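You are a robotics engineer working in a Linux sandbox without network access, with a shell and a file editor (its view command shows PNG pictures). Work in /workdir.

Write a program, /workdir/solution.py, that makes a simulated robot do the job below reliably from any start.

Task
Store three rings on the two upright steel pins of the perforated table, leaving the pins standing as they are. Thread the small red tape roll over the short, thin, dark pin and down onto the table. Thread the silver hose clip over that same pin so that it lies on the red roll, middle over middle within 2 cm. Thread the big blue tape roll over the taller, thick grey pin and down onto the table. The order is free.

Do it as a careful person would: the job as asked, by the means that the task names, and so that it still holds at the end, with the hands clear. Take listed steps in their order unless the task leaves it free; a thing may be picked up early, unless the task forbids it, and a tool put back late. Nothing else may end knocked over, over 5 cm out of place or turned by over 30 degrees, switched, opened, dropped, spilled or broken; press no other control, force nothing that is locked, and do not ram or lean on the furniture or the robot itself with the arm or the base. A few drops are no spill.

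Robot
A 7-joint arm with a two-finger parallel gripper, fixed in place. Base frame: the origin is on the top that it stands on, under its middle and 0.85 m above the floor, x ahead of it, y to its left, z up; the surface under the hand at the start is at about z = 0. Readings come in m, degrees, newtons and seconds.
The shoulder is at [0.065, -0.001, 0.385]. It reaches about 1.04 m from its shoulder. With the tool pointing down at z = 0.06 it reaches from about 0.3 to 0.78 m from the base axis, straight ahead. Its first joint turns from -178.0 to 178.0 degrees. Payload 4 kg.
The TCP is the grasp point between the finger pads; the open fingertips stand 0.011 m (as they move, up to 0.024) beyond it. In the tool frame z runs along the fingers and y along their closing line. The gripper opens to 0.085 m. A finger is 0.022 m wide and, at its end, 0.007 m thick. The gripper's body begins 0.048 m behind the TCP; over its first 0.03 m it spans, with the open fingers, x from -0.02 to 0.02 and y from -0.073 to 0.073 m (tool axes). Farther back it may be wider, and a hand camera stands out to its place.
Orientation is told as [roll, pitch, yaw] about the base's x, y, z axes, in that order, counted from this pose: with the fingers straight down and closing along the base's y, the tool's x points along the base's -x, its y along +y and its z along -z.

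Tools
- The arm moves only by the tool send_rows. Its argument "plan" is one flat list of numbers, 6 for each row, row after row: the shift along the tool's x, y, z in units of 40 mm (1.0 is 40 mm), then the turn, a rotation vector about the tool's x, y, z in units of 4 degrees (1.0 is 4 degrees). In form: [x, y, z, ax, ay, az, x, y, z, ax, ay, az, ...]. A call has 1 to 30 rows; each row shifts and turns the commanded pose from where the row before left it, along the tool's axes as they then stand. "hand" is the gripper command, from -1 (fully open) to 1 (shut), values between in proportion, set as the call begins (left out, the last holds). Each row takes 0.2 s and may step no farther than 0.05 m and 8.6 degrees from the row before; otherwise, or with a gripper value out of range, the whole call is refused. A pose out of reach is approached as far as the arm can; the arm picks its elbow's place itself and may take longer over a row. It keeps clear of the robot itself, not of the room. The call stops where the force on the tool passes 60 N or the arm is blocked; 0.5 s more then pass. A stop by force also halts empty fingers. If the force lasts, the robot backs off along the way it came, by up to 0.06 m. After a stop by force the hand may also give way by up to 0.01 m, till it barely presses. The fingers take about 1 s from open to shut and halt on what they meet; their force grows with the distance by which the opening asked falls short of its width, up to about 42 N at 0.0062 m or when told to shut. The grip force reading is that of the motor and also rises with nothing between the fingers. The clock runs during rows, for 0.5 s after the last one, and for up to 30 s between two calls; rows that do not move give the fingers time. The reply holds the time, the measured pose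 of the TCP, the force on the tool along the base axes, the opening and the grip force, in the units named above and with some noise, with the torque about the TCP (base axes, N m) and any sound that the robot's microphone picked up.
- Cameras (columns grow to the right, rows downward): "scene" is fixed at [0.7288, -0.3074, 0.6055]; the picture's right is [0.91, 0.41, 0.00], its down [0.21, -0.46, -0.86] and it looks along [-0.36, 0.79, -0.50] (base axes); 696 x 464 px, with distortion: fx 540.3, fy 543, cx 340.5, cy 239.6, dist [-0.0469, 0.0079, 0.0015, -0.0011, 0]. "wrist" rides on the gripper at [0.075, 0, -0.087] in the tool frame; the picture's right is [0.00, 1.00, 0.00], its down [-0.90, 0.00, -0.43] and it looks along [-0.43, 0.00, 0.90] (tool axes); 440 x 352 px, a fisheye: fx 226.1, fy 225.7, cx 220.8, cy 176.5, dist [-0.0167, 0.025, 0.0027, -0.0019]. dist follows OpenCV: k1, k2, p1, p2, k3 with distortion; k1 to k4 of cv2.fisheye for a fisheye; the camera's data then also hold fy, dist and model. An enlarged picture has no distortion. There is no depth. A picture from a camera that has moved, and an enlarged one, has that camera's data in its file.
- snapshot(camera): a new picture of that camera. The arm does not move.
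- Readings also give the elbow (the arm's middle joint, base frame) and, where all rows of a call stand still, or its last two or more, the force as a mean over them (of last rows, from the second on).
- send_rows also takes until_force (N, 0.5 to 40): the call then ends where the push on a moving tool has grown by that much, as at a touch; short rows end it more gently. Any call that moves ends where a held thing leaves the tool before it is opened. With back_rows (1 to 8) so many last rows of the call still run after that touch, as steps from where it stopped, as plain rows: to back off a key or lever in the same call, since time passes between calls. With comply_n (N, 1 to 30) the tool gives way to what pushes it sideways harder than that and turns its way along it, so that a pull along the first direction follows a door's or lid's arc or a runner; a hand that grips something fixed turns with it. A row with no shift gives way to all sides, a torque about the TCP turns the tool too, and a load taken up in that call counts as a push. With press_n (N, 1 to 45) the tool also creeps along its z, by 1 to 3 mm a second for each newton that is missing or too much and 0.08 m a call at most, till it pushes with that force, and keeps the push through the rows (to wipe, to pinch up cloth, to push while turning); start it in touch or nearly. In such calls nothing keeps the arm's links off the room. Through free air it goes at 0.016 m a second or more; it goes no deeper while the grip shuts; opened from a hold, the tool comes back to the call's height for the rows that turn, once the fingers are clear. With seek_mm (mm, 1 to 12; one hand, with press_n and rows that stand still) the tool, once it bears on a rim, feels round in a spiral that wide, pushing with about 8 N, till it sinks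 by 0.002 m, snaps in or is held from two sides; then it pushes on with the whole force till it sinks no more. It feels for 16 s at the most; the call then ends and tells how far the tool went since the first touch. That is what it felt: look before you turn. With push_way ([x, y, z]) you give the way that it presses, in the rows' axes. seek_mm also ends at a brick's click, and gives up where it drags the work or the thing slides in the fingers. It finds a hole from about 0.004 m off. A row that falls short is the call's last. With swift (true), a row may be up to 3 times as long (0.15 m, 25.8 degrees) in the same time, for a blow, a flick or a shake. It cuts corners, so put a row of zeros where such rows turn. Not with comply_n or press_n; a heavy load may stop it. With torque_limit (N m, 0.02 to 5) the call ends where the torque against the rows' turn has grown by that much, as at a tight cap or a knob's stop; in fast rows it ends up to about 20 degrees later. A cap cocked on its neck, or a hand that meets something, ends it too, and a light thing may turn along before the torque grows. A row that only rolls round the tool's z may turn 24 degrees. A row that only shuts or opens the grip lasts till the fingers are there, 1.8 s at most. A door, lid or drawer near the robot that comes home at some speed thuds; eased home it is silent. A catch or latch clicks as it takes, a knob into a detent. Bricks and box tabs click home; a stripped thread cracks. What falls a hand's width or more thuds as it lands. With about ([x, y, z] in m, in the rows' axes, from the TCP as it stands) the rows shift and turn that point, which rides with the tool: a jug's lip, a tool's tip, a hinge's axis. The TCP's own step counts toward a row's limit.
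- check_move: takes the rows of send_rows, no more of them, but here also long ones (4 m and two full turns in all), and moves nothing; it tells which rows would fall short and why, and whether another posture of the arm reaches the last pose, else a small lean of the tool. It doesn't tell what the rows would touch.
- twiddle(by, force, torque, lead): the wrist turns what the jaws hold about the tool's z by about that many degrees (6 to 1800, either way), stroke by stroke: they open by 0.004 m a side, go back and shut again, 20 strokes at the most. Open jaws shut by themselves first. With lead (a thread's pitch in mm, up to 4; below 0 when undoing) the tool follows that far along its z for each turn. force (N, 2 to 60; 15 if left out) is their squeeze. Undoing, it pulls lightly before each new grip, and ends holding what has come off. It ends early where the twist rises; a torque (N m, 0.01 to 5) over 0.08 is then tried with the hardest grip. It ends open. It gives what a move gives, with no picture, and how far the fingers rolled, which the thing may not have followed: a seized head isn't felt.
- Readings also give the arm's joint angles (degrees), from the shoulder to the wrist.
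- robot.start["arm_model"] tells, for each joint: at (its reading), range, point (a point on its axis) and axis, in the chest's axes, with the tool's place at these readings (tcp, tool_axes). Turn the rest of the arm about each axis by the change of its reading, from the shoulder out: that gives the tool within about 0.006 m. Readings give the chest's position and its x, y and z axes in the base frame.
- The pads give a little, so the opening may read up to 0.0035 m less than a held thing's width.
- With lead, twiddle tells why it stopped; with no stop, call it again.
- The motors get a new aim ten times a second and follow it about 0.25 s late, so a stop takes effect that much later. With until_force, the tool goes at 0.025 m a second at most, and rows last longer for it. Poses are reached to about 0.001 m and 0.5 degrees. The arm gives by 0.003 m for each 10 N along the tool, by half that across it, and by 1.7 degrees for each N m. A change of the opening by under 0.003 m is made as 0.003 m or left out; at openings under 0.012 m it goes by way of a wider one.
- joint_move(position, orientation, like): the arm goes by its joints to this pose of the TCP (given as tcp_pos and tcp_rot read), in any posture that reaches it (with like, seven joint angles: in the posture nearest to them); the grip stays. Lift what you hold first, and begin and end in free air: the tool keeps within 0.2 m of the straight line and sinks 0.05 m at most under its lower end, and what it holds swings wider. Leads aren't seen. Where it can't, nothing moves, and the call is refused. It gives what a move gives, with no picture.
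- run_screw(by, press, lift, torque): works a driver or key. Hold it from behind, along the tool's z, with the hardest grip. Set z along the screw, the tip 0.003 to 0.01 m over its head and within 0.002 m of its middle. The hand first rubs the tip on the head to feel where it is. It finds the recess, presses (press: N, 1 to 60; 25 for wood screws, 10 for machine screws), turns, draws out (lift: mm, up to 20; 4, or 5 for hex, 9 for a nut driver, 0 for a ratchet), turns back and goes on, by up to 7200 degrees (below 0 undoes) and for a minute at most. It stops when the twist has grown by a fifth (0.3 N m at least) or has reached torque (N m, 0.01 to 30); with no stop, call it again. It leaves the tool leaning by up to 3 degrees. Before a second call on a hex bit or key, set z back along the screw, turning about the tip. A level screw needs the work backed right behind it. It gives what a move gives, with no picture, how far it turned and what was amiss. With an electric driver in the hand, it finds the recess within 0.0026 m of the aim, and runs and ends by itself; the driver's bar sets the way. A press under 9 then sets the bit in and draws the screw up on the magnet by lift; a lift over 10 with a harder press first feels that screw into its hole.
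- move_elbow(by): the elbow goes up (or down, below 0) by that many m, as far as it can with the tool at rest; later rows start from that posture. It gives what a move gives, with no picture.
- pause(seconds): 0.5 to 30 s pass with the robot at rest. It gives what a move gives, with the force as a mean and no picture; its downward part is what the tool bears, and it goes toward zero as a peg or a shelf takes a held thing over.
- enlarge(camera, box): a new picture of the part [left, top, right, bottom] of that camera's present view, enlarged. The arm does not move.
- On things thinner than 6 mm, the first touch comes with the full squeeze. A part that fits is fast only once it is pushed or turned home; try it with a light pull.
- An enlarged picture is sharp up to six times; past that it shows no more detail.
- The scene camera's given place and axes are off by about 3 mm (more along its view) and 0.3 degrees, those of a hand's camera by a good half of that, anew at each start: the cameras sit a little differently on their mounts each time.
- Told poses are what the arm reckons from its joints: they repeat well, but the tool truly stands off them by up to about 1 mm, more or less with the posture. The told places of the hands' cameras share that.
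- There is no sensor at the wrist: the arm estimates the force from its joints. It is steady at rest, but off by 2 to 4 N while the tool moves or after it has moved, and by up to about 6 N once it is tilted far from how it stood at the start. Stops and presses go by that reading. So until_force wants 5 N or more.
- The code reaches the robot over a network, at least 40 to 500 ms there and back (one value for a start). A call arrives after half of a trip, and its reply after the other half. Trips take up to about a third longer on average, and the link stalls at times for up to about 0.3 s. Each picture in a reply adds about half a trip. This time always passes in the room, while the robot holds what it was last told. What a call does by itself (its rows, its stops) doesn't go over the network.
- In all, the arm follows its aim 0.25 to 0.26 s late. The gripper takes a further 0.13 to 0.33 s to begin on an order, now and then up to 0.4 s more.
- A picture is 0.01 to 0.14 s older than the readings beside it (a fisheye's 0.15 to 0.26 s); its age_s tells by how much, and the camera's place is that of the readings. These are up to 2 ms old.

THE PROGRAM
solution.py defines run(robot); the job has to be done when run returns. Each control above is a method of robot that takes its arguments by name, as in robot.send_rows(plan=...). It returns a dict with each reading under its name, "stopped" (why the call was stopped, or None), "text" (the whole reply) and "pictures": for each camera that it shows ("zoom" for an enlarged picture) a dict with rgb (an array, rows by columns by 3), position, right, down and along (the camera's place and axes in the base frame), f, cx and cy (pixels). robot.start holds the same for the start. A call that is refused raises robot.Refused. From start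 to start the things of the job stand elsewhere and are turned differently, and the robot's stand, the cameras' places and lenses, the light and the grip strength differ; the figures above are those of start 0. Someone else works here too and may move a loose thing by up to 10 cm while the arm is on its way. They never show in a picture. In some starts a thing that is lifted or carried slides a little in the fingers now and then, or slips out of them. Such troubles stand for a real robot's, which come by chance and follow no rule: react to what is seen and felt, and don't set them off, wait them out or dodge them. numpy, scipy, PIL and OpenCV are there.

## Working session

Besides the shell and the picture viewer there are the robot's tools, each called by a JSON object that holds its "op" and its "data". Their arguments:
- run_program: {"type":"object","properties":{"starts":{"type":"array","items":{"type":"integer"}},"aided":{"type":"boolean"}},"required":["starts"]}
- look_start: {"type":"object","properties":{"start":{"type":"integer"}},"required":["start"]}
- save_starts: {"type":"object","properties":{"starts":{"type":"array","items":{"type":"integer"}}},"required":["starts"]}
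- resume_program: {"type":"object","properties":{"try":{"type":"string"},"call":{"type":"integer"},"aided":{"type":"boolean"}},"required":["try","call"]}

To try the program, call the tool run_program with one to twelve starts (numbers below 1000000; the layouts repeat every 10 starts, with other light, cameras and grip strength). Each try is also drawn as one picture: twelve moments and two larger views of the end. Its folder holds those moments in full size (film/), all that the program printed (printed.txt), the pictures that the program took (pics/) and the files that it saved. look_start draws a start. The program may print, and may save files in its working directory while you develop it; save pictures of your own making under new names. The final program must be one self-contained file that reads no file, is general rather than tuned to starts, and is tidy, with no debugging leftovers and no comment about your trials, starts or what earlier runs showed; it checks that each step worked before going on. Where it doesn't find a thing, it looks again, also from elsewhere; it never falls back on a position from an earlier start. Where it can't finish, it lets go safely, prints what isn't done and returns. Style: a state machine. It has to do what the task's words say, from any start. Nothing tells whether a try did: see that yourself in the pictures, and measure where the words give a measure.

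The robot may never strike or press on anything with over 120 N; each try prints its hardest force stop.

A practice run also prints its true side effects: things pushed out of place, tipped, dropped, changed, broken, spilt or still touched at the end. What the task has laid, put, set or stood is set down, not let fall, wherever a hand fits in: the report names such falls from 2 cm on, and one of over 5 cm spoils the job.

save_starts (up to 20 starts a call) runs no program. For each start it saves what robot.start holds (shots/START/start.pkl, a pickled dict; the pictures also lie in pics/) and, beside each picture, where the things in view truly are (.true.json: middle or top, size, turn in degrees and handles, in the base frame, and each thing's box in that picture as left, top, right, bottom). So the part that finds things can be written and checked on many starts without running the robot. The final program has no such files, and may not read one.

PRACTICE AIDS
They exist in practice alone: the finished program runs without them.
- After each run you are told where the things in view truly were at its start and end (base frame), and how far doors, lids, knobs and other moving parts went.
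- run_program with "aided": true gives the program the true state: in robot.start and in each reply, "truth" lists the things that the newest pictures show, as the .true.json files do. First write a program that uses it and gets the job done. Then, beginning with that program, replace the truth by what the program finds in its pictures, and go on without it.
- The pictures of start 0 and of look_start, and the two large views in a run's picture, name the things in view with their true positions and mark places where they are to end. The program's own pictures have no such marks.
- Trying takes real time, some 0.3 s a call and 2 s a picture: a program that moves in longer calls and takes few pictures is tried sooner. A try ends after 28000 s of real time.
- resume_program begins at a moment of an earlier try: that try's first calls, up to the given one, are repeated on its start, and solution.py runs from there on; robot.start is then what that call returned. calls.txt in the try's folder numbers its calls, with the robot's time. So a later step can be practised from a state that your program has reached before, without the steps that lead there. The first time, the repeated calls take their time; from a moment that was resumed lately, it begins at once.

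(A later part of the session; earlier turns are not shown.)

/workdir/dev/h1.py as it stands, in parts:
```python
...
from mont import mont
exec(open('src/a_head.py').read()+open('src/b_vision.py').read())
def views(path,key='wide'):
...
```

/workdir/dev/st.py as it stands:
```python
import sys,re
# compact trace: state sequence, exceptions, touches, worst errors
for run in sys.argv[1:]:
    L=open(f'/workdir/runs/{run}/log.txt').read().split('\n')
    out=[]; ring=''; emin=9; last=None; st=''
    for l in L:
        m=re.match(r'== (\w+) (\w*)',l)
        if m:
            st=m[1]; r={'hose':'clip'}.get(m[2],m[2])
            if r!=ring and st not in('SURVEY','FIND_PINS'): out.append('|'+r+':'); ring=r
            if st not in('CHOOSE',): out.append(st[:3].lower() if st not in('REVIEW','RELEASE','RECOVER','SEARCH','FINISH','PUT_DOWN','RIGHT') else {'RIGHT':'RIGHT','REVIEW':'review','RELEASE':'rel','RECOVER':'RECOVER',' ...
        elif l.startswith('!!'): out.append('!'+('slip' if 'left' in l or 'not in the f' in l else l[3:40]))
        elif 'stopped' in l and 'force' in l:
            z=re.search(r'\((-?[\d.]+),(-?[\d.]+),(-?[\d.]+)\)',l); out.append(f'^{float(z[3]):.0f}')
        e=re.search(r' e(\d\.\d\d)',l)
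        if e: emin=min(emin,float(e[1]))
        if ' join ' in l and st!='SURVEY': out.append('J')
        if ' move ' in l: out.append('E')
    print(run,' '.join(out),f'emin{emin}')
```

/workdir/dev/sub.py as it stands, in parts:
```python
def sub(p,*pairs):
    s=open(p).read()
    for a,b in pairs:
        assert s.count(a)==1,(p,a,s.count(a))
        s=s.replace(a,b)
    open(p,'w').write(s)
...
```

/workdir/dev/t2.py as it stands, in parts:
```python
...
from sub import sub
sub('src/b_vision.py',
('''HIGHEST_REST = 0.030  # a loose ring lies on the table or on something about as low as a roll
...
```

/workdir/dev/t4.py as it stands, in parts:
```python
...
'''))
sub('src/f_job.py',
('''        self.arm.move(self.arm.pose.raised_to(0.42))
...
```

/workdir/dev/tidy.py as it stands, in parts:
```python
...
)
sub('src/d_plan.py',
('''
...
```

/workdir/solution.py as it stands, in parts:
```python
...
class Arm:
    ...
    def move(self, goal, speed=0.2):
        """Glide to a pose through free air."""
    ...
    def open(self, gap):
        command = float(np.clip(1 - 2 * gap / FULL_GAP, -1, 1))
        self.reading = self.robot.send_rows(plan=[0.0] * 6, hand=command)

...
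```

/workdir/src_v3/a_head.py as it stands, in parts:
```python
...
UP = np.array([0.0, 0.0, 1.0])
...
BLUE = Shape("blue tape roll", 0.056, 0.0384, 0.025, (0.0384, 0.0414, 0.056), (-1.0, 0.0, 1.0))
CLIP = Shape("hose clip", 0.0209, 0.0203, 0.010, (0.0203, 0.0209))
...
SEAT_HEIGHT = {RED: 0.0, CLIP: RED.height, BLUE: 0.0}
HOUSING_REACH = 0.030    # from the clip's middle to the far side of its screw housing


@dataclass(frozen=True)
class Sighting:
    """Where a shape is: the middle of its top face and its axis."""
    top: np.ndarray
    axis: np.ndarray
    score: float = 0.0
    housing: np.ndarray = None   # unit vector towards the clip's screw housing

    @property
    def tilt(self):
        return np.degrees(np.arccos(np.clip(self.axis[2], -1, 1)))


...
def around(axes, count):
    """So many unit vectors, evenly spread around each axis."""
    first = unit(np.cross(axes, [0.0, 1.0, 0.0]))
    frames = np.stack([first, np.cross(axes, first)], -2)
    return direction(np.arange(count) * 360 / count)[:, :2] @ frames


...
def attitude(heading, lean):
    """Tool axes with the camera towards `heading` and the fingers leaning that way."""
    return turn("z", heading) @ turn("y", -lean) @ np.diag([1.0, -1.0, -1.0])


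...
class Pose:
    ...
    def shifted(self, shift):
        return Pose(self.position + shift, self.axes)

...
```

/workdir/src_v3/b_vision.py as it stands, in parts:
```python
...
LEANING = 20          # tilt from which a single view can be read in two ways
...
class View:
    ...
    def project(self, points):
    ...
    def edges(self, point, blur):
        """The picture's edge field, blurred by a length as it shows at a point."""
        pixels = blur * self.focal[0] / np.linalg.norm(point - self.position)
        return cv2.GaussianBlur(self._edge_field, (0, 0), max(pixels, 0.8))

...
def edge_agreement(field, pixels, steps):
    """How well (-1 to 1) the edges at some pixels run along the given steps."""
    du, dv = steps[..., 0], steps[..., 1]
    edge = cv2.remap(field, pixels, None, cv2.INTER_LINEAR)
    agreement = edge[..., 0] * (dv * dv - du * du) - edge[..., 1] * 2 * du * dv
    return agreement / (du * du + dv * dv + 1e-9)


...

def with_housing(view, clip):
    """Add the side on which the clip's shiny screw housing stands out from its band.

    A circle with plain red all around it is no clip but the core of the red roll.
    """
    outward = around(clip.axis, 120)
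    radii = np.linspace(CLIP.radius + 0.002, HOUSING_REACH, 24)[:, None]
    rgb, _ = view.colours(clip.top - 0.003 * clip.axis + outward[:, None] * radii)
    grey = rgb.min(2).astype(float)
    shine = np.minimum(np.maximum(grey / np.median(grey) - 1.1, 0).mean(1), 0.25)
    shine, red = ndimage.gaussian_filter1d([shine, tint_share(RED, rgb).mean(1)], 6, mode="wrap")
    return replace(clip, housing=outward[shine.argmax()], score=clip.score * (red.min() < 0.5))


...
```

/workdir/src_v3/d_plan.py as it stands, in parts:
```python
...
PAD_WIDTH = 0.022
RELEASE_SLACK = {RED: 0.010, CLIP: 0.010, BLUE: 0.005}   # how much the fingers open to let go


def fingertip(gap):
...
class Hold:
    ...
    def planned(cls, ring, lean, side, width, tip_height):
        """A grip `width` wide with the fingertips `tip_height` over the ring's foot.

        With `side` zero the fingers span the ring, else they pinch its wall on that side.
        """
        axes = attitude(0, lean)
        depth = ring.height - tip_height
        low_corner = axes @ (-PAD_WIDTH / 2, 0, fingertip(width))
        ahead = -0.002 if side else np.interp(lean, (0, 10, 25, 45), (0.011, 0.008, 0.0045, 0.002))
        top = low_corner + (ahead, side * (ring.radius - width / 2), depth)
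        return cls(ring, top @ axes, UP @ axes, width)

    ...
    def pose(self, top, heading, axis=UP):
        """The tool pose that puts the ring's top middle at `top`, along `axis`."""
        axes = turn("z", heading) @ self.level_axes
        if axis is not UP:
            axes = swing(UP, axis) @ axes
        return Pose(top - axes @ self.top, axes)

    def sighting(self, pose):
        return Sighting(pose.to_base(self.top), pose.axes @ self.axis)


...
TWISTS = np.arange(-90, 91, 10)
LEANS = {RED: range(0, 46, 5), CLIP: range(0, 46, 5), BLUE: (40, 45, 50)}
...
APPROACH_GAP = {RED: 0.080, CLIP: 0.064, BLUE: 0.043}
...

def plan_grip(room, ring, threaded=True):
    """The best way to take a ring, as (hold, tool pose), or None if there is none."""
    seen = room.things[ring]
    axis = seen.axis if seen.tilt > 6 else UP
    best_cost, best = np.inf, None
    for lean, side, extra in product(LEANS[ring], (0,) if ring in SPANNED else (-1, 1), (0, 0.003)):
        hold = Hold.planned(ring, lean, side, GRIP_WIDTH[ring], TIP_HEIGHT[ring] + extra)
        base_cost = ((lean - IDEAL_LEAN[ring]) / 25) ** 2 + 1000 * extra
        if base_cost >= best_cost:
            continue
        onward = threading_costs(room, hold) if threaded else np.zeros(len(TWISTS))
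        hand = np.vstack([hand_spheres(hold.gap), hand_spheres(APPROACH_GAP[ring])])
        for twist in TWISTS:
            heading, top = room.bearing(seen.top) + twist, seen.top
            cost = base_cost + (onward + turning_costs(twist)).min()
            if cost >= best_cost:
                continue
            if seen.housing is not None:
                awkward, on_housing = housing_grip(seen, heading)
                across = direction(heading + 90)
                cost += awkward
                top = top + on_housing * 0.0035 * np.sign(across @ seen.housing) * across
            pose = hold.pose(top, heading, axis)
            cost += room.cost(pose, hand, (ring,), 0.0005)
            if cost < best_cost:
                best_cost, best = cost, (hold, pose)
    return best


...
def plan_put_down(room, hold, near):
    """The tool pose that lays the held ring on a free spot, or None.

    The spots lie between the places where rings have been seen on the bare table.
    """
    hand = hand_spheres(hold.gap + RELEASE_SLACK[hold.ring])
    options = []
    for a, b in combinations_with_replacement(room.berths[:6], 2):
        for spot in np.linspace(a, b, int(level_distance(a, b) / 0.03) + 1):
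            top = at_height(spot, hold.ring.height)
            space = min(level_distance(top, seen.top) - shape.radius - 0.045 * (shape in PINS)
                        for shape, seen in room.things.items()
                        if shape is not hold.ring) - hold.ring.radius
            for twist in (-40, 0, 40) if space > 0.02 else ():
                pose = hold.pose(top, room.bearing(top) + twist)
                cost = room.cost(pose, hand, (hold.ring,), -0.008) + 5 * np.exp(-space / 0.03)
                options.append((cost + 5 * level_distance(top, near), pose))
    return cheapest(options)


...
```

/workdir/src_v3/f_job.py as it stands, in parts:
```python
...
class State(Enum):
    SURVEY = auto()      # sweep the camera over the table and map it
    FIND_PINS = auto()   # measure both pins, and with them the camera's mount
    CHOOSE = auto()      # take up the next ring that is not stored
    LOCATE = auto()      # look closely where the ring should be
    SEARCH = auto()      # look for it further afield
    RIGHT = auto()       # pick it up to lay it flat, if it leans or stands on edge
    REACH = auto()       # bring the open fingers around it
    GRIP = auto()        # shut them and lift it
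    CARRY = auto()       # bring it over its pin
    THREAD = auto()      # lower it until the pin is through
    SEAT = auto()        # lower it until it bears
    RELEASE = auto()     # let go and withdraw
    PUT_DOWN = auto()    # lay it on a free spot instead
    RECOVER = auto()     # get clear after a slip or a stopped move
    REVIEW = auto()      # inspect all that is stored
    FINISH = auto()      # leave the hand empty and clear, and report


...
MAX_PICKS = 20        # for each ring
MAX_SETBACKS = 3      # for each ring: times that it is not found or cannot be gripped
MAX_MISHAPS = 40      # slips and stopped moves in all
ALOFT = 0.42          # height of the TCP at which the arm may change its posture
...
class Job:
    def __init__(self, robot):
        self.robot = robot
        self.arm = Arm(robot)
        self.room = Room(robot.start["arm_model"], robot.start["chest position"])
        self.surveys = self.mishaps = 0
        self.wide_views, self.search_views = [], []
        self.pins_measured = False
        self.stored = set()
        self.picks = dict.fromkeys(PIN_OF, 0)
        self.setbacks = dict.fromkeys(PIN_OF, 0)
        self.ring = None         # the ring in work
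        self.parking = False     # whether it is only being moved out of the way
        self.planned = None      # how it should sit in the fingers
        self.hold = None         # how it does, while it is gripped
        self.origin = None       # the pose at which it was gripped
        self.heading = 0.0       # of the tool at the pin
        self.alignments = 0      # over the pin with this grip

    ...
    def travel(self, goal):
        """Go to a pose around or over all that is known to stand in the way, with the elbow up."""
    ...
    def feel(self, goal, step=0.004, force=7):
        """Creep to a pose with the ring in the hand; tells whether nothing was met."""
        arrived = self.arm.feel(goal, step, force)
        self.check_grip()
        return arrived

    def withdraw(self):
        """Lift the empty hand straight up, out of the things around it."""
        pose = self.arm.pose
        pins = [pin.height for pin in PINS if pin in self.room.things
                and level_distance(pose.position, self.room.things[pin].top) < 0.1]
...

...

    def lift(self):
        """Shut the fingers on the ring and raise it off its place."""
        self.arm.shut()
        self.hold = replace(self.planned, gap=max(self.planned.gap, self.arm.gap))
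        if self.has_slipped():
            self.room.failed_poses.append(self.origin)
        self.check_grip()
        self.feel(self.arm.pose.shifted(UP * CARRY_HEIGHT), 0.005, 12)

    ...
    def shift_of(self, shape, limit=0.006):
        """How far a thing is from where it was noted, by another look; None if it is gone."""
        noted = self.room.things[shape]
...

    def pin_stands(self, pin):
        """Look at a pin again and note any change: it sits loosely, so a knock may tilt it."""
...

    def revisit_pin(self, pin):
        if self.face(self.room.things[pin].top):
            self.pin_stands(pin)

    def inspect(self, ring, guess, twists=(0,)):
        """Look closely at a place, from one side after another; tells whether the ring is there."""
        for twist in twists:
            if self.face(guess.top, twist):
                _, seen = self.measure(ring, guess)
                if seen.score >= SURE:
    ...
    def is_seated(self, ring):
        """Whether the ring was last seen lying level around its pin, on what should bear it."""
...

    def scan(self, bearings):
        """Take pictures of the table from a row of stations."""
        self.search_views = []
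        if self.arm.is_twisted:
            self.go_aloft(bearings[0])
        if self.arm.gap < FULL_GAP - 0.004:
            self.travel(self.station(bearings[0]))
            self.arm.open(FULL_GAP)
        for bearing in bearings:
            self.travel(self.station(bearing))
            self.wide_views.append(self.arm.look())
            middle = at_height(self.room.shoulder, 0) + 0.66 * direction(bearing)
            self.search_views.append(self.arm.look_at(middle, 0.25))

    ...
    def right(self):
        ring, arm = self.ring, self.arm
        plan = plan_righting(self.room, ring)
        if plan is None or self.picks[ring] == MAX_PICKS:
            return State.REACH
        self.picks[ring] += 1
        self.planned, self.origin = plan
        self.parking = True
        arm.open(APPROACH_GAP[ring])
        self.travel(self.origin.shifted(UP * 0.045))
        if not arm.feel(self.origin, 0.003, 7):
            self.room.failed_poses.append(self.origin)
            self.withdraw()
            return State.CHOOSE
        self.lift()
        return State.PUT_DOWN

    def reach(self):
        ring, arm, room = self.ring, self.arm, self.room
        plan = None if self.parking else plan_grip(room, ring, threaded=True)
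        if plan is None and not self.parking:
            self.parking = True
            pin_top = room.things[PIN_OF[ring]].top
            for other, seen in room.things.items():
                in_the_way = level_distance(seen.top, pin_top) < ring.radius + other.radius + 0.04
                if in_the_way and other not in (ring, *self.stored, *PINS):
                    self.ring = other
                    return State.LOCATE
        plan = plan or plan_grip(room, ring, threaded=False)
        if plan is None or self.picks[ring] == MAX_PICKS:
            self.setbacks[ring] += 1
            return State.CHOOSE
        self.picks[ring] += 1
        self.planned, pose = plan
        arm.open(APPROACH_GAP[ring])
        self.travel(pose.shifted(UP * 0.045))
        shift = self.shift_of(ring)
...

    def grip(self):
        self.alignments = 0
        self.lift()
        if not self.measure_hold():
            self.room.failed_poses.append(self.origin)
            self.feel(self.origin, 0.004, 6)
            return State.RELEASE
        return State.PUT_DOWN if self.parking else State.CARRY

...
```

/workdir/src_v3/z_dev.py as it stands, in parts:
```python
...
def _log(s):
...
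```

```bash
cd /workdir && cat > dev/t5.py <<'EOF'
import sys; sys.path.insert(0,'dev')
from sub import sub,part
sub('src/a_head.py',
('''to the far side of its screw housing
''','''to the far side of its screw housing

# Straight edges of that housing and of the screw's head: (along the screw, out from the middle).
SCREW_EDGES = 0.001 * np.array([
    [(-9, 22.5), (-9, 27.5)], [(-6, 29.5), (6, 29.5)], [(9, 22), (9, 28)],
    [(10.5, 21.3), (14.5, 21.3)], [(10.5, 29), (14.5, 29)], [(15.5, 22.5), (15.5, 27.5)]])
'''),
('''towards the clip's screw housing
''','''towards the clip's screw housing
    face: int = 0                # which face of the clip is up: 1 or -1, and 0 if unknown
'''))
sub('src/b_vision.py',
('''def with_housing(view, clip):
''','''def upper_face(view, clip):
    """Tell the clip's faces apart by the way that its screw's head points; 0 if that is unclear."""
    field = view.edges(clip.top, 0.0002)
    middle, outward = clip.top - clip.axis * CLIP.height / 2, around(clip.axis, 360)
    marks = np.linspace(SCREW_EDGES[:, 0], SCREW_EDGES[:, 1], 9)
    lead = 0.0
    for face in (1, -1):
        frames = np.stack([face * np.cross(clip.axis, outward), outward], 1)
        starts, ends = (view.project(middle + part.reshape(-1, 2) @ frames)
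                        for part in (marks[:-1], marks[1:]))
        lead += face * edge_agreement(field, (starts + ends) / 2, ends - starts).mean(1).max()
    return int(np.sign(lead)) if abs(lead) > 0.08 else 0


def with_housing(view, clip):
'''),
('''"""Add the side on which the clip's shiny screw housing stands out from its band.''',
 '''"""Add the side on which the clip's shiny screw housing stands out, and its upper face.'''),
('''    return replace(clip, housing=outward[shine.argmax()], score=clip.score * (red.min() < 0.5))
''','''    return replace(clip, housing=outward[shine.argmax()], face=upper_face(view, clip),
                   score=clip.score * (red.min() < 0.5))
'''))
sub('src/d_plan.py',
('''        ahead = -0.002 if side else np.interp(lean, (0, 10, 25, 45), (0.011, 0.008, 0.0045, 0.002))
''','''        ahead = -0.002 if side else np.interp(lean, (0, 10, 25, 45, 60),
                                              (0.011, 0.008, 0.0045, 0.002, -0.001))
'''),
('''    def sighting(self, pose):
''','''    def overturned(self):
        """The hold to assume so that the ring is set down on its edge, tipped past upright."""
        axis = UP @ attitude(0, TURNING_LEANS[1])
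        middle = self.top - self.axis * self.ring.height / 2
        return replace(self, top=middle + (self.ring.height - self.ring.radius) * axis, axis=axis)

    def sighting(self, pose):
'''),
('''# how much the fingers open to let go
''','''# how much the fingers open to let go
TURNING_LEANS = (60, -48)   # of the tool as it picks up and sets down a ring to turn it over
'''),
('''def plan_grip(room, ring, threaded=True):
    """The best way to take a ring, as (hold, tool pose), or None if there is none."""
''','''def plan_grip(room, ring, leans, threaded):
    """The best way to take a ring, as (hold, tool pose), or None if there is none.

    With `threaded`, the same grip must also serve to set the ring down on its pin.
    """
'''),
('''product(LEANS[ring], (0,)''','''product(leans, (0,)'''),
('''for twist in (-40, 0, 40) if space''','''for twist in TWISTS[::3] if space'''))
p='src/f_job.py'
sub(p,
('''    REACH = auto() ''','''    TURN_OVER = auto()   # pick it up to turn it back, if it has fallen upside down
    REACH = auto() '''),
('''MAX_MISHAPS = 40 ''','''MAX_TURNS = 5         # attempts to turn the clip back over
MAX_MISHAPS = 40 '''),
('''self.surveys = self.mishaps = 0''','''self.surveys = self.mishaps = self.turns = 0'''),
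('''        self.ring = None         #''','''        self.upper_faces = {}    # of the rings, before they were first picked
        self.ring = None         #'''),
('''    def lift(self):
''','''    def approach(self, hold, pose):
        """Bring the open fingers around the ring; tells whether it lies between them."""
        ring, arm = self.ring, self.arm
        self.picks[ring] += 1
        arm.open(APPROACH_GAP[ring])
        self.travel(pose.shifted(UP * 0.045))
        shift = self.shift_of(ring)
        if shift is None:
            return False
        self.planned, self.origin = hold, pose.shifted(shift)
        arm.move(self.origin.shifted(UP * 0.03), 0.1)
        arm.feel(self.origin, 0.005, 8)
        if self.shift_of(ring) is not None:
            if arm.pose.position[2] < self.origin.position[2] + 0.003:
                return True
            self.room.failed_poses.append(self.origin)
        self.withdraw()
        return False

    def lift(self):
'''),
('''    def scan(self, bearings):
''','''    def has_fallen_over(self, ring):
        """Whether a mishap has left the ring lying on its other face."""
        seen = self.room.things[ring]
        return (self.mishaps > 0 and seen.tilt <= LEANING
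                and seen.face * self.upper_faces.get(ring, 0) < 0)

    def scan(self, bearings):
'''),
('''            self.pin_stands(pin)
        if self.is_seated(self.ring):
''','''            self.pin_stands(pin)
        if seen.face and not self.picks[self.ring]:
            self.upper_faces[self.ring] = seen.face
        if self.has_fallen_over(self.ring) and self.turns < MAX_TURNS:
            return State.TURN_OVER
        if self.is_seated(self.ring):
'''),
('''        if plan is None or self.picks[ring] == MAX_PICKS:
            return State.REACH
''','''        if plan is None or self.picks[ring] >= MAX_PICKS:
            return State.REACH
'''),
('''    def reach(self):
        ring, arm, room = self.ring, self.arm, self.room
        plan = None if self.parking else plan_grip(room, ring, threaded=True)
''','''    def turn_over(self):
        self.turns += 1
        self.parking = True
        plan = plan_grip(self.room, self.ring, TURNING_LEANS[:1], threaded=False)
        if plan is None:
            return State.REACH   # take it to a place with more room first
        if not self.approach(*plan):
            return State.LOCATE
        self.lift()
        self.hold = self.hold.overturned()
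        return State.PUT_DOWN

    def reach(self):
        ring, room = self.ring, self.room
        plan = None if self.parking else plan_grip(room, ring, LEANS[ring], threaded=True)
'''),
(part(p,'        plan = plan or plan_grip(','    def grip(self)'),'''        plan = plan or plan_grip(room, ring, LEANS[ring], threaded=False)
        if plan is None or self.picks[ring] >= MAX_PICKS:
            self.setbacks[ring] += 1
            return State.CHOOSE
        return State.GRIP if self.approach(*plan) else State.LOCATE

'''))
EOF
python3 dev/t5.py && cat > src/z_flip.py <<'EOF'

# ---- practice-only: have the clip turned over once on purpose, so that it must be turned back
_hfo = Job.has_fallen_over; _phase = [0]
def _h(s, ring):
    if ring is CLIP and _phase[0] == 0:
        s.mishaps = max(s.mishaps, 1)
        f = s.room.things[ring].face
        if f * s.upper_faces.get(ring, 0) < 0: _phase[0] = 1; s.turns = 0; _log("!! FLIPPED")
        else: return s.room.things[ring].tilt <= LEANING
    return _hfo(s, ring)
Job.has_fallen_over = _h
_ch = Job.choose
def _c(s):
    s.picks[BLUE] = MAX_PICKS
    return _ch(s)
Job.choose = _c
EOF
echo '[ "$1" = flip ] && cat src/z_flip.py >> solution.py' > /tmp/l && sed -i '/z_stress/r /tmp/l' dev/build.sh && dev/build.sh && awk 'length>100' solution.py; dev/build.sh flip
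```

```text
1575 solution.py
1661 solution.py
```

{"op": "run_program", "data": {"starts": [80,84,86,89], "aided": true}}

```text
start 80: the program ran to its end; ended at 425 s after 214 calls; force stops 0; side effects: none; picture: runs/029_start80/film.png
truly, at the start (base frame, m): insulating tape middle [0.542, 0.24, 0.01], turned -17.0 degrees; short stop pin middle [0.5, 0.4, 0.005], turned 90.0 degrees; hose clip middle [0.616, 0.572, 0.006], turned -178.0 degrees; masking tape middle [0.635, 0.465, 0.013], turned -79.0 degrees; long stop pin middle [0.35, 0.55, 0.023], turned 90.0 degrees; grey metal block middle [0.315, 0.166, 0.144], turned 90.0 degrees; nozzle tray middle [0.59, -0.16, 0.007], turned 92.0 degrees; steel base plate middle [0.284, 0.169, 0.01], turned 90.0 degrees; new copper nozzle middle [0.591, -0.205, 0.033], turned 90.0 degrees
truly, at the end (base frame, m): insulating tape middle [0.5, 0.401, 0.01], turned -2.0 degrees; short stop pin middle [0.5, 0.4, 0.005], turned 90.0 degrees; hose clip middle [0.498, 0.406, 0.025], turned -165.0 degrees; masking tape middle [0.635, 0.465, 0.013], turned -79.0 degrees; long stop pin middle [0.35, 0.55, 0.023], turned 90.0 degrees; grey metal block middle [0.315, 0.166, 0.144], turned 90.0 degrees; steel base plate middle [0.284, 0.169, 0.01], turned 90.0 degrees; fibre dust cap middle [0.309, 0.676, 0.04], turned -59.0 degrees; touch sensor switch middle [0.196, 0.614, 0.072], slid to 0.0 (shut 0.0, open 0.012); laser cladding head middle [0.214, 0.617, 0.042], turned -59.0 degrees; worn copper nozzle middle [0.091, 0.543, 0.04], turned -59.0 degrees
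truly, parts that move: touch sensor switch slides from 0 (shut) to 12 (open) mm: 0 at the start, 0 to 0 on the way, 0 at the end
Not done: the blue tape roll is not stored on the tall pin.

start 84: the program ran to its end; ended at 472 s after 235 calls; force stops 0; side effects: none; picture: runs/029_start84/film.png
truly, at the start (base frame, m): insulating tape middle [0.558, 0.159, 0.01], turned 93.0 degrees; short stop pin middle [0.5, 0.4, 0.005], turned 90.0 degrees; hose clip middle [0.539, 0.663, 0.006], turned -37.0 degrees; masking tape middle [0.664, 0.422, 0.013], turned -48.0 degrees; long stop pin middle [0.35, 0.55, 0.023], turned 90.0 degrees; grey metal block middle [0.315, 0.166, 0.144], turned 90.0 degrees; touch sensor switch middle [0.196, 0.614, 0.072], slid to 0.0 (shut 0.0, open 0.012); worn copper nozzle middle [0.091, 0.543, 0.04], turned -59.0 degrees; laser cladding head middle [0.214, 0.617, 0.042], turned -59.0 degrees; flange nut middle [0.05, 0.25, 0.052], turned 90.0 degrees; strap clamp middle [0.041, 0.248, 0.014], turned 102.0 degrees; fibre dust cap middle [0.309, 0.676, 0.04], turned -59.0 degrees; steel base plate middle [0.284, 0.169, 0.01], turned 90.0 degrees
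truly, at the end (base frame, m): insulating tape middle [0.501, 0.401, 0.01], turned 117.0 degrees; short stop pin middle [0.5, 0.4, 0.005], turned 90.0 degrees; hose clip middle [0.499, 0.407, 0.025], turned -165.0 degrees; masking tape middle [0.664, 0.422, 0.013], turned -48.0 degrees; long stop pin middle [0.35, 0.55, 0.023], turned 90.0 degrees; grey metal block middle [0.315, 0.166, 0.144], turned 90.0 degrees; steel base plate middle [0.284, 0.169, 0.01], turned 90.0 degrees; fibre dust cap middle [0.309, 0.676, 0.04], turned -59.0 degrees; touch sensor switch middle [0.196, 0.614, 0.072], slid to 0.0 (shut 0.0, open 0.012); laser cladding head middle [0.214, 0.617, 0.042], turned -59.0 degrees; worn copper nozzle middle [0.091, 0.543, 0.04], turned -59.0 degrees
truly, parts that move: touch sensor switch slides from 0 (shut) to 12 (open) mm: 0 at the start, 0 to 0 on the way, 0 at the end
Not done: the blue tape roll is not stored on the tall pin.

start 86: the program ran to its end; ended at 296 s after 164 calls; force stops 0; side effects: none; picture: runs/029_start86/film.png
truly, at the start (base frame, m): insulating tape middle [0.564, 0.199, 0.01], turned 109.0 degrees; short stop pin middle [0.5, 0.4, 0.005], turned 90.0 degrees; hose clip middle [0.572, 0.413, 0.006], turned -175.0 degrees; masking tape middle [0.513, 0.572, 0.013], turned -103.0 degrees; long stop pin middle [0.35, 0.55, 0.023], turned 90.0 degrees; flange nut middle [0.05, 0.25, 0.052], turned 90.0 degrees; worn copper nozzle middle [0.091, 0.543, 0.04], turned -59.0 degrees; touch sensor switch middle [0.196, 0.614, 0.072], slid to 0.0 (shut 0.0, open 0.012); grey metal block middle [0.315, 0.166, 0.144], turned 90.0 degrees; strap clamp middle [0.041, 0.248, 0.014], turned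 102.0 degrees; laser cladding head middle [0.214, 0.617, 0.042], turned -59.0 degrees; steel base plate middle [0.284, 0.169, 0.01], turned 90.0 degrees; fibre dust cap middle [0.309, 0.676, 0.04], turned -59.0 degrees
truly, at the end (base frame, m): insulating tape middle [0.501, 0.4, 0.01], turned 130.0 degrees; short stop pin middle [0.5, 0.4, 0.005], turned 90.0 degrees; hose clip middle [0.505, 0.399, 0.025], turned 66.0 degrees; masking tape middle [0.513, 0.572, 0.013], turned -103.0 degrees; long stop pin middle [0.35, 0.55, 0.023], turned 90.0 degrees; grey metal block middle [0.315, 0.166, 0.144], turned 90.0 degrees; steel base plate middle [0.284, 0.169, 0.01], turned 90.0 degrees; fibre dust cap middle [0.309, 0.676, 0.04], turned -59.0 degrees; touch sensor switch middle [0.196, 0.614, 0.072], slid to 0.0 (shut 0.0, open 0.012); laser cladding head middle [0.214, 0.617, 0.042], turned -59.0 degrees; worn copper nozzle middle [0.091, 0.543, 0.04], turned -59.0 degrees
truly, parts that move: touch sensor switch slides from 0 (shut) to 12 (open) mm: 0 at the start, 0 to 0 on the way, 0 at the end
Not done: the blue tape roll is not stored on the tall pin.

start 89: the program ran to its end; ended at 795 s after 375 calls; force stops 0; side effects: none; picture: runs/029_start89/film.png
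truly, at the start (base frame, m): insulating tape middle [0.565, 0.215, 0.01], turned -173.0 degrees; short stop pin middle [0.5, 0.4, 0.005], turned 90.0 degrees; hose clip middle [0.439, 0.663, 0.006], turned -61.0 degrees; masking tape middle [0.611, 0.471, 0.013], turned -49.0 degrees; long stop pin middle [0.35, 0.55, 0.023], turned 90.0 degrees; grey metal block middle [0.316, 0.166, 0.144], turned 90.0 degrees; steel base plate middle [0.284, 0.169, 0.01], turned 90.0 degrees; touch sensor switch middle [0.196, 0.614, 0.072], slid to 0.0 (shut 0.0, open 0.012); laser cladding head middle [0.214, 0.617, 0.042], turned -59.0 degrees; fibre dust cap middle [0.309, 0.676, 0.04], turned -59.0 degrees; worn copper nozzle middle [0.091, 0.543, 0.04], turned -59.0 degrees; flange nut middle [0.05, 0.25, 0.052], turned 90.0 degrees
truly, at the end (base frame, m): insulating tape middle [0.501, 0.4, 0.01], turned -154.0 degrees; short stop pin middle [0.5, 0.4, 0.005], turned 90.0 degrees; hose clip middle [0.498, 0.401, 0.025], turned -96.0 degrees; masking tape middle [0.611, 0.471, 0.013], turned -49.0 degrees; long stop pin middle [0.35, 0.55, 0.023], turned 90.0 degrees; grey metal block middle [0.316, 0.166, 0.144], turned 90.0 degrees; steel base plate middle [0.284, 0.169, 0.01], turned 90.0 degrees; fibre dust cap middle [0.309, 0.676, 0.04], turned -59.0 degrees; touch sensor switch middle [0.196, 0.614, 0.072], slid to 0.0 (shut 0.0, open 0.012); laser cladding head middle [0.214, 0.617, 0.042], turned -59.0 degrees; worn copper nozzle middle [0.091, 0.543, 0.04], turned -59.0 degrees
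truly, parts that move: touch sensor switch slides from 0 (shut) to 12 (open) mm: 0 at the start, 0 to 0 on the way, 0 at the end
Step TURN_OVER was cut short: stopped in row 9: the arm was blocked (upper arm on something outside); the commanded pose is now the measured one
Step TURN_OVER was cut short: stopped in row 9: the arm was blocked (upper arm on something outside); the commanded pose is now the measured one
Step PUT_DOWN was cut short: stopped in row 6: the held thing left the tool; the commanded pose is now the measured one
Step GRIP was cut short: the ring is not in the fingers
Step CARRY was cut short: stopped in row 4: the held thing left the tool; the commanded pose is now the measured one
Not done: the blue tape roll is not stored on the tall pin.
```

```bash
cd /workdir && python3 dev/st.py 029_start80 029_start84 029_start86 029_start89; for r in 80 84 86 89; do echo $r; awk '/== TURN_OVER/{f=1} /== (LOCATE|RECOVER)/{f=0} f&&/plan_/' runs/029_start$r/log.txt | sed -E 's/Hold\([^<]*//' | tr -d '\n'; echo; done; grep -B7 -m1 "upper arm" runs/029_start89/log.txt | cut -c1-150
```

```text
029_start80 sur fin |red: loc rea gri car thr sea ^22 rel loc |clip: loc tur E PUTDOWN E ^28 loc !FLIPPED tur PUTDOWN ^39 loc SEARCH RIGHT PUTDOWN E ^38 loc E rea gri car thr sea ^44 rel loc review end emin0.37
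029_start84 sur fin |red: loc rea gri car thr sea ^23 rel loc |clip: loc tur E E PUTDOWN E E E ^28 loc E E E J J J J !FLIPPED tur E PUTDOWN E E E ^38 loc E E E J J J J SEARCH RIGHT PUTDOWN E E ^36 loc rea E gri car thr sea ^44 rel loc review end emin0.34
029_start86 sur fin |red: loc rea gri car thr sea ^22 rel loc |clip: loc tur E PUTDOWN E ^41 loc !FLIPPED tur E PUTDOWN E ^28 loc rea gri car thr sea ^44 rel loc review end emin0.36
029_start89 sur fin |red: loc rea gri car thr sea ^22 rel loc |clip: loc tur !Stuck stopped in row 9: the arm was b RECOVER E E J J J J loc tur !Stuck stopped in row 9: the arm was b RECOVER E J loc tur E PUTDOWN E ^28 loc !FLIPPED tur E PUTDOWN ^37 loc SEARCH RIGHT PUTDOWN E ^36 loc tur E PUTDOWN !slip RECOVER loc E tur PUTDOWN E E E ^39 loc E E E J J J J SEARCH RIGHT PUTDOWN E E ^38 loc E rea gri !slip RECOVER loc rea gri car !slip RECOVER loc rea gri car thr sea ^44 rel loc review end emin0.31
80
  plan_grip  -> (<(603.3,572.2,22.2) h-4 l60>) 0.0s  plan_put_down  -> <(550.3,221.8,27.8) h-63 l48> 0.0s  plan_grip  -> (<(538.9,211.8,22.2) h65 l60>) 0.0s  plan_put_down  -> <(550.3,221.8,27.8) h-63 l48> 0.0s
84
  plan_grip  -> (<(541.4,655.5,22.2) h84 l60>) 0.0s  plan_put_down  -> <(602.7,226.9,27.8) h-65 l48> 0.0s  plan_grip  -> (<(584.9,236.8,22.2) h-37 l60>) 0.0s  plan_put_down  -> <(590.1,197.3,27.8) h-68 l48> 0.0s
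86
  plan_grip  -> (<(578.4,397.2,22.2) h119 l60>) 0.0s  plan_put_down  -> <(566.7,210.0,27.8) h-65 l48> 0.0s  plan_grip  -> (<(558.7,206.7,22.2) h-49 l60>) 0.0s  plan_put_down  -> <(569.9,178.6,27.8) h-69 l48> 0.0s
89
  plan_grip  -> (<(444.9,653.3,22.2) h110 l60>) 0.0s  plan_grip  -> (<(444.6,653.2,22.2) h110 l60>) 0.0s  plan_grip  -> (<(444.6,653.2,22.2) h110 l60>) 0.0s  plan_put_down  -> <(573.0,197.5,27.8) h-67 l48> 0.0s  plan_grip  -> (<(560.7,187.9,22.2) h51 l60>) 0.0s  plan_put_down  -> <(573.0,197.5,27.8) h-67 l48> 0.0s  plan_grip  -> (<(561.4,185.5,22.2) h92 l60>) 0.0s  plan_put_down  -> <(573.0,197.5,27.8) h-67 l48> 0.0s  plan_grip  -> (<(571.6,161.3,22.2) h89 l60>) 0.0s  plan_put_down  -> <(573.0,197.5,27.8) h-67 l48> 0.0s
    #82 enlarge [165, 31, 273, 126]
  candidates hose clip -> ([(443.2,665.2,10.0) tilt0 s0.63]) 0.0s
  fit hose clip -> [(443.8,666.6,10.0) tilt0 s0.93] TRUE (442.2,664.8,12.0) tilt0 yaw-61.0 0.3s
== TURN_OVER hose clip t150.6 
  plan_grip  -> (Hold((-4.1,0.0,17.3) ax[0.87, 0.0, -0.5] gap42.0) <(444.9,653.3,22.2) h110 l60>) 0.0s
    #83 t152.6 send n1 {'hand': -0.51} (385.9,569.8,98.7) [0.3, 19.6, -119.6] F[-0.5, -0.8, 0.5] gap64.0/0.0 q[54, 56, -12, 83, 24, 23, -19] e0.62  
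    #84 t155.6 send n11  (415.2,611.8,82.5) [0.1, 40.2, -95.1] F[-2.5, 1.8, 2.2] gap64.0/0.1 q[34, 66, -30, 86, 41, 0, 4] e0.56  
    #85 t158.0 send n11  (442.5,642.7,71.9) [1.0, 55.3, -73.7] F[-0.8, 1.5, 0.5] gap64.0/0.2 q[14, 101, -80, 66, 55, 30, 51] e0.31 stopped in row 9: t
```

```bash
cd /workdir; ls; ls dev src src_v3; md5sum solution.py dev/final_v2.py; wc -l src/*.py dev/final_v2.py; cat dev/build.sh
```

```text
dev
pics
runs
shots
solution.py
src
src_v1
src_v2
src_v3
start0
dev:
base.py
build.sh
c1.py
cam.py
ch.py
ch2.py
data.py
final_v1.py
final_v2.py
fp.py
h1.py
h2.py
h3.py
h4.py
h5.py
ih.py
lg.sh
mont.py
ov.py
p1.py
p2.py
p3.py
p4.py
pn.py
py.py
rm.py
sol.py
st.py
sub.py
t1.py
t2.py
t3.py
t4.py
t5.py
tidy.py
up.py
up2.py
x1.py
x2.py
x3.py

src:
a_head.py
b_vision.py
c_map.py
d_plan.py
e_arm.py
f_job.py
z_dev.py
z_exp.py
z_flip.py
z_stress.py

src_v3:
a_head.py
b_vision.py
c_map.py
d_plan.py
e_arm.py
f_job.py
z_dev.py
z_exp.py
z_stress.py
4ebb169684f44c0a9af4d9bef3f47b0d  solution.py
a37f289e4affbfe2e952930a680588f6  dev/final_v2.py
   159 src/a_head.py
   283 src/b_vision.py
    66 src/c_map.py
   360 src/d_plan.py
   128 src/e_arm.py
   579 src/f_job.py
    70 src/z_dev.py
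    26 src/z_exp.py
    16 src/z_flip.py
    23 src/z_stress.py
  1514 dev/final_v2.py
  3224 total
#!/bin/bash
cd /workdir
cat src/[a-f]_*.py > solution.py
cp solution.py dev/sol.py
[ -n "$1" ] && cat src/z_dev.py >> solution.py
[ "$1" = stress ] && cat src/z_stress.py >> solution.py
[ "$1" = flip ] && cat src/z_flip.py >> solution.py
python3 -c "import ast;ast.parse(open('solution.py').read())" && wc -l solution.py
```

```bash
cd /workdir; cat src/a_head.py src/e_arm.py
```

```text
"""Store two tape rolls and a hose clip on the upright pins of a perforated table.

The wrist camera finds the pins and rings by their circular rims and maps whatever else
stands on the table. A state machine then picks each ring, measures how it sits in the
fingers, threads it down its pin until it bears, and inspects the result.

Lengths are in metres and angles in degrees, in the base frame unless said otherwise.
"""
from contextlib import suppress
from dataclasses import dataclass, replace
from enum import Enum, auto
from functools import cached_property
from itertools import combinations_with_replacement, product

import cv2
import numpy as np
from scipy import ndimage
from scipy.spatial.transform import Rotation

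UP = np.array([0.0, 0.0, 1.0])
LEVEL = np.eye(2, 3)   # the base's x and y axes


# ------------------------------------------------------------------ the things of the job

@dataclass(frozen=True)
class Shape:
    """An upright cylinder: a pin, or a ring if it has a bore."""
    name: str
    radius: float
    bore: float
    height: float
    rims: tuple          # radii of the circles that show on its top face
    tint: tuple = None   # weights of red, green and blue that single out its colour

    def lowest(self, top, axis):
        """The height of its lowest point, given the middle of its top face and its axis."""
        return (top[..., 2] - self.height * axis[..., 2]
                - self.radius * np.hypot(axis[..., 0], axis[..., 1]))


RED = Shape("red tape roll", 0.031, 0.0175, 0.019, (0.0175, 0.0205, 0.031), (1.0, -1.0, 0.0))
BLUE = Shape("blue tape roll", 0.056, 0.0384, 0.025, (0.0384, 0.0414, 0.056), (-1.0, 0.0, 1.0))
CLIP = Shape("hose clip", 0.0209, 0.0203, 0.010, (0.0203, 0.0209))
SHORT_PIN = Shape("short pin", 0.0125, 0.0, 0.040, (0.0122,))
TALL_PIN = Shape("tall pin", 0.020, 0.0, 0.075, (0.0197,))

PINS = (TALL_PIN, SHORT_PIN)
PIN_OF = {RED: SHORT_PIN, CLIP: SHORT_PIN, BLUE: TALL_PIN}
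STACK = {RED: (RED, SHORT_PIN), CLIP: (CLIP, RED, SHORT_PIN), BLUE: (BLUE, TALL_PIN)}
SEAT_HEIGHT = {RED: 0.0, CLIP: RED.height, BLUE: 0.0}
HOUSING_REACH = 0.030    # from the clip's middle to the far side of its screw housing

# Straight edges of that housing and of the screw's head: (along the screw, out from the middle).
SCREW_EDGES = 0.001 * np.array([
    [(-9, 22.5), (-9, 27.5)], [(-6, 29.5), (6, 29.5)], [(9, 22), (9, 28)],
    [(10.5, 21.3), (14.5, 21.3)], [(10.5, 29), (14.5, 29)], [(15.5, 22.5), (15.5, 27.5)]])


@dataclass(frozen=True)
class Sighting:
    """Where a shape is: the middle of its top face and its axis."""
    top: np.ndarray
    axis: np.ndarray
    score: float = 0.0
    housing: np.ndarray = None   # unit vector towards the clip's screw housing
    face: int = 0                # which face of the clip is up: 1 or -1, and 0 if unknown

    @property
    def tilt(self):
        return np.degrees(np.arccos(np.clip(self.axis[2], -1, 1)))


# ------------------------------------------------------------------------------- geometry

def unit(vector):
    return vector / np.linalg.norm(vector, axis=-1, keepdims=True)


def direction(azimuth):
    """Level unit vector(s) at the given azimuth(s)."""
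    angle = np.radians(azimuth)
    return np.stack([np.cos(angle), np.sin(angle), np.zeros_like(angle)], -1)


def around(axes, count):
    """So many unit vectors, evenly spread around each axis."""
    first = unit(np.cross(axes, [0.0, 1.0, 0.0]))
    frames = np.stack([first, np.cross(axes, first)], -2)
    return direction(np.arange(count) * 360 / count)[:, :2] @ frames


def azimuth_of(vector):
    return np.degrees(np.arctan2(vector[1], vector[0]))


def wrap(angle):
    return (angle + 180) % 360 - 180


def level_distance(a, b):
    return np.hypot(a[..., 0] - b[..., 0], a[..., 1] - b[..., 1])


def at_height(point, z):
    return np.array([point[0], point[1], z])


def turn(axis, angle):
    return Rotation.from_euler(axis, angle, degrees=True).as_matrix()


def swing(start, end):
    """The least rotation that takes one unit vector to another."""
    return Rotation.align_vectors([end], [start])[0].as_matrix()


def attitude(heading, lean):
    """Tool axes with the camera towards `heading` and the fingers leaning that way."""
    return turn("z", heading) @ turn("y", -lean) @ np.diag([1.0, -1.0, -1.0])


@dataclass(frozen=True)
class Pose:
    """The TCP and the tool's axes (as columns)."""
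    position: np.ndarray
    axes: np.ndarray

    @property
    def heading(self):
        return wrap(azimuth_of(self.axes[:, 1]) + 90)

    def shifted(self, shift):
        return Pose(self.position + shift, self.axes)

    def raised_to(self, z):
        return Pose(at_height(self.position, max(z, self.position[2])), self.axes)

    def to_base(self, points):
        return self.position + points @ self.axes.T

    def to_tool(self, points):
        return (points - self.position) @ self.axes

    def difference(self, other):
        """The distance and the angle between two poses."""
        return (np.linalg.norm(other.position - self.position),
                np.degrees(Rotation.from_matrix(self.axes.T @ other.axes).magnitude()))

    def towards(self, goal, fractions):
        """Poses on the straight way to `goal`, turning with the camera away from the base."""
        start, end = (azimuth_of(p.position) + wrap(p.heading - azimuth_of(p.position))
                      for p in (self, goal))
        first, last = turn("z", -start) @ self.axes, turn("z", -end) @ goal.axes
        rest = Rotation.from_matrix(first.T @ last).as_rotvec()
        return [Pose(self.position + s * (goal.position - self.position),
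                     turn("z", start + s * (end - start)) @ first
                     @ Rotation.from_rotvec(s * rest).as_matrix()) for s in fractions]



# -------------------------------------------------------------------------------- the arm

TOOL_AT_ZERO = np.diag([-1.0, 1.0, -1.0])   # the tool's axes at zero roll, pitch and yaw


class Stuck(Exception):
    """The arm did not get where it was sent, or lost what it held."""


class Arm:
    """Straight moves, the gripper and the wrist camera."""
    ROW_TIME = 0.2
    MAX_ROWS = 30

    def __init__(self, robot):
        self.robot = robot
        self.reading = robot.start
        self.mount_error = np.zeros(3)
        self._first_pose = self.pose
        self._first_picture = robot.start["pictures"]["wrist"]
        view = View(self._first_picture, self.pose.axes)
        self.camera_place = self.pose.to_tool(view.position)
        self.camera_axes = self.pose.axes.T @ view.axes

    @property
    def pose(self):
        axes = turn("xyz", self.reading["tcp_rot"]) @ TOOL_AT_ZERO
        return Pose(np.array(self.reading["tcp_pos"]), axes)

    @property
    def gap(self):
        return self.reading["finger_gap"]

    @property
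    def is_twisted(self):
        """Whether the upper arm or the forearm has rolled far from the plain posture."""
        joints = self.reading["joint angles"]
        return abs(joints[2]) > 65 or abs(joints[4]) > 85

    def _follow(self, poses, **options):
        """Send the poses as rows; tells whether the last one was reached without a stop."""
        for first in range(0, len(poses), self.MAX_ROWS):
            part = poses[first:first + self.MAX_ROWS]
            plan = []
            for a, b in zip([self.pose, *part], part):
                plan += [*a.to_tool(b.position) / 0.04,
                         *Rotation.from_matrix(a.axes.T @ b.axes).as_rotvec(degrees=True) / 4]
            self.reading = self.robot.send_rows(plan=[float(v) for v in plan], **options)
            distance, angle = self.pose.difference(part[-1])
            if self.reading["stopped"] or distance > 0.008 or angle > 2.5:
                return False
        return True

    def move(self, goal, speed=0.2):
        """Glide to a pose through free air."""
        start = self.pose
        marks = start.towards(goal, np.linspace(0, 1, 7))
        distance, angle = np.sum([a.difference(b) for a, b in zip(marks, marks[1:])], 0)
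        if distance < 0.002 and angle < 1:
            return
        s = np.linspace(0, 1, int(1.5 * max(distance / (speed * self.ROW_TIME), angle / 6)) + 3)[1:]
        if not self._follow(start.towards(goal, s * s * (3 - 2 * s)) + [goal]):
            raise Stuck(self.reading["stopped"] or "a pose is out of reach")

    def feel(self, goal, step=0.004, force=7):
        """Creep to a pose in steps; tells whether it got there without meeting `force`."""
        distance, angle = self.pose.difference(goal)
        rows = int(max(distance / step, angle / 2)) + 1
        poses = self.pose.towards(goal, np.linspace(0, 1, rows + 1)[1:])
        return self._follow(poses, until_force=force)

    def pose_at(self, joints):
        """The tool's pose at some joint angles, by the arm's model."""
        model, pose = self.robot.start["arm_model"], self._first_pose
        points = np.add(model["point"], self.robot.start["chest position"])
        turns = Rotation.from_rotvec((joints - model["at"])[:, None] * model["axis"], degrees=True)
        for point, rotation in zip(points[::-1], turns.as_matrix()[::-1]):
            pose = Pose(point + rotation @ (pose.position - point), rotation @ pose.axes)
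        return pose

    def set_posture(self, goal):
        """Turn the joints to the given angles, in short legs that keep the tool near its way."""
        start = np.array(self.reading["joint angles"])
        for joints in np.linspace(start, goal, int(abs(goal - start).max() / 50) + 2)[1:]:
            pose = self.pose_at(joints)
            angles = Rotation.from_matrix(pose.axes @ TOOL_AT_ZERO).as_euler("xyz", degrees=True)
            self.reading = self.robot.joint_move(position=pose.position.tolist(),
                                                 orientation=angles.tolist(), like=joints.tolist())

    def swing_to_front(self, angle):
        """Turn the whole arm about its base by an angle, towards straight ahead."""
        joints = np.array(self.reading["joint angles"])
        joints[0] -= np.clip(joints[0], -angle, angle)
        self.set_posture(joints)

    def raise_elbow(self, z):
        sag = z - self.reading["elbow"][2]
        if sag > 0.04:
            self.reading = self.robot.move_elbow(by=float(sag))

    def refresh(self):
        self.reading = self.robot.pause(seconds=0.5)

    def open(self, gap):
        command = float(np.clip(1 - 2 * gap / FULL_GAP, -1, 1))
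        self.reading = self.robot.send_rows(plan=[0.0] * 6, hand=command)

    def shut(self):
        self.open(0.0)

    def look(self):
        picture = self.robot.snapshot(camera="wrist")["pictures"]["wrist"]
        return View(picture, self.pose.axes, self.mount_error)

    def look_at(self, point, radius):
        """An enlarged picture of a ball around a point."""
        pose = self.pose
        right, down, along = (pose.axes @ self.camera_axes).T
        whole = View({**self._first_picture, "position": pose.to_base(self.camera_place),
                      "right": right, "down": down, "along": along}, pose.axes, self.mount_error)
        pixels = whole.project(point + radius * np.array([right, -right, down, -down]))
        middle = np.clip((pixels.min(0) + pixels.max(0)) / 2, 30, whole.size - 30)
        half = np.maximum(np.ptp(pixels, axis=0) / 2, 30)
        box = [*np.maximum(middle - half, 0), *np.minimum(middle + half, whole.size)]
        picture = self.robot.enlarge(camera="wrist", box=[int(v) for v in box])["pictures"]["zoom"]
        return View(picture, pose.axes, self.mount_error)
```

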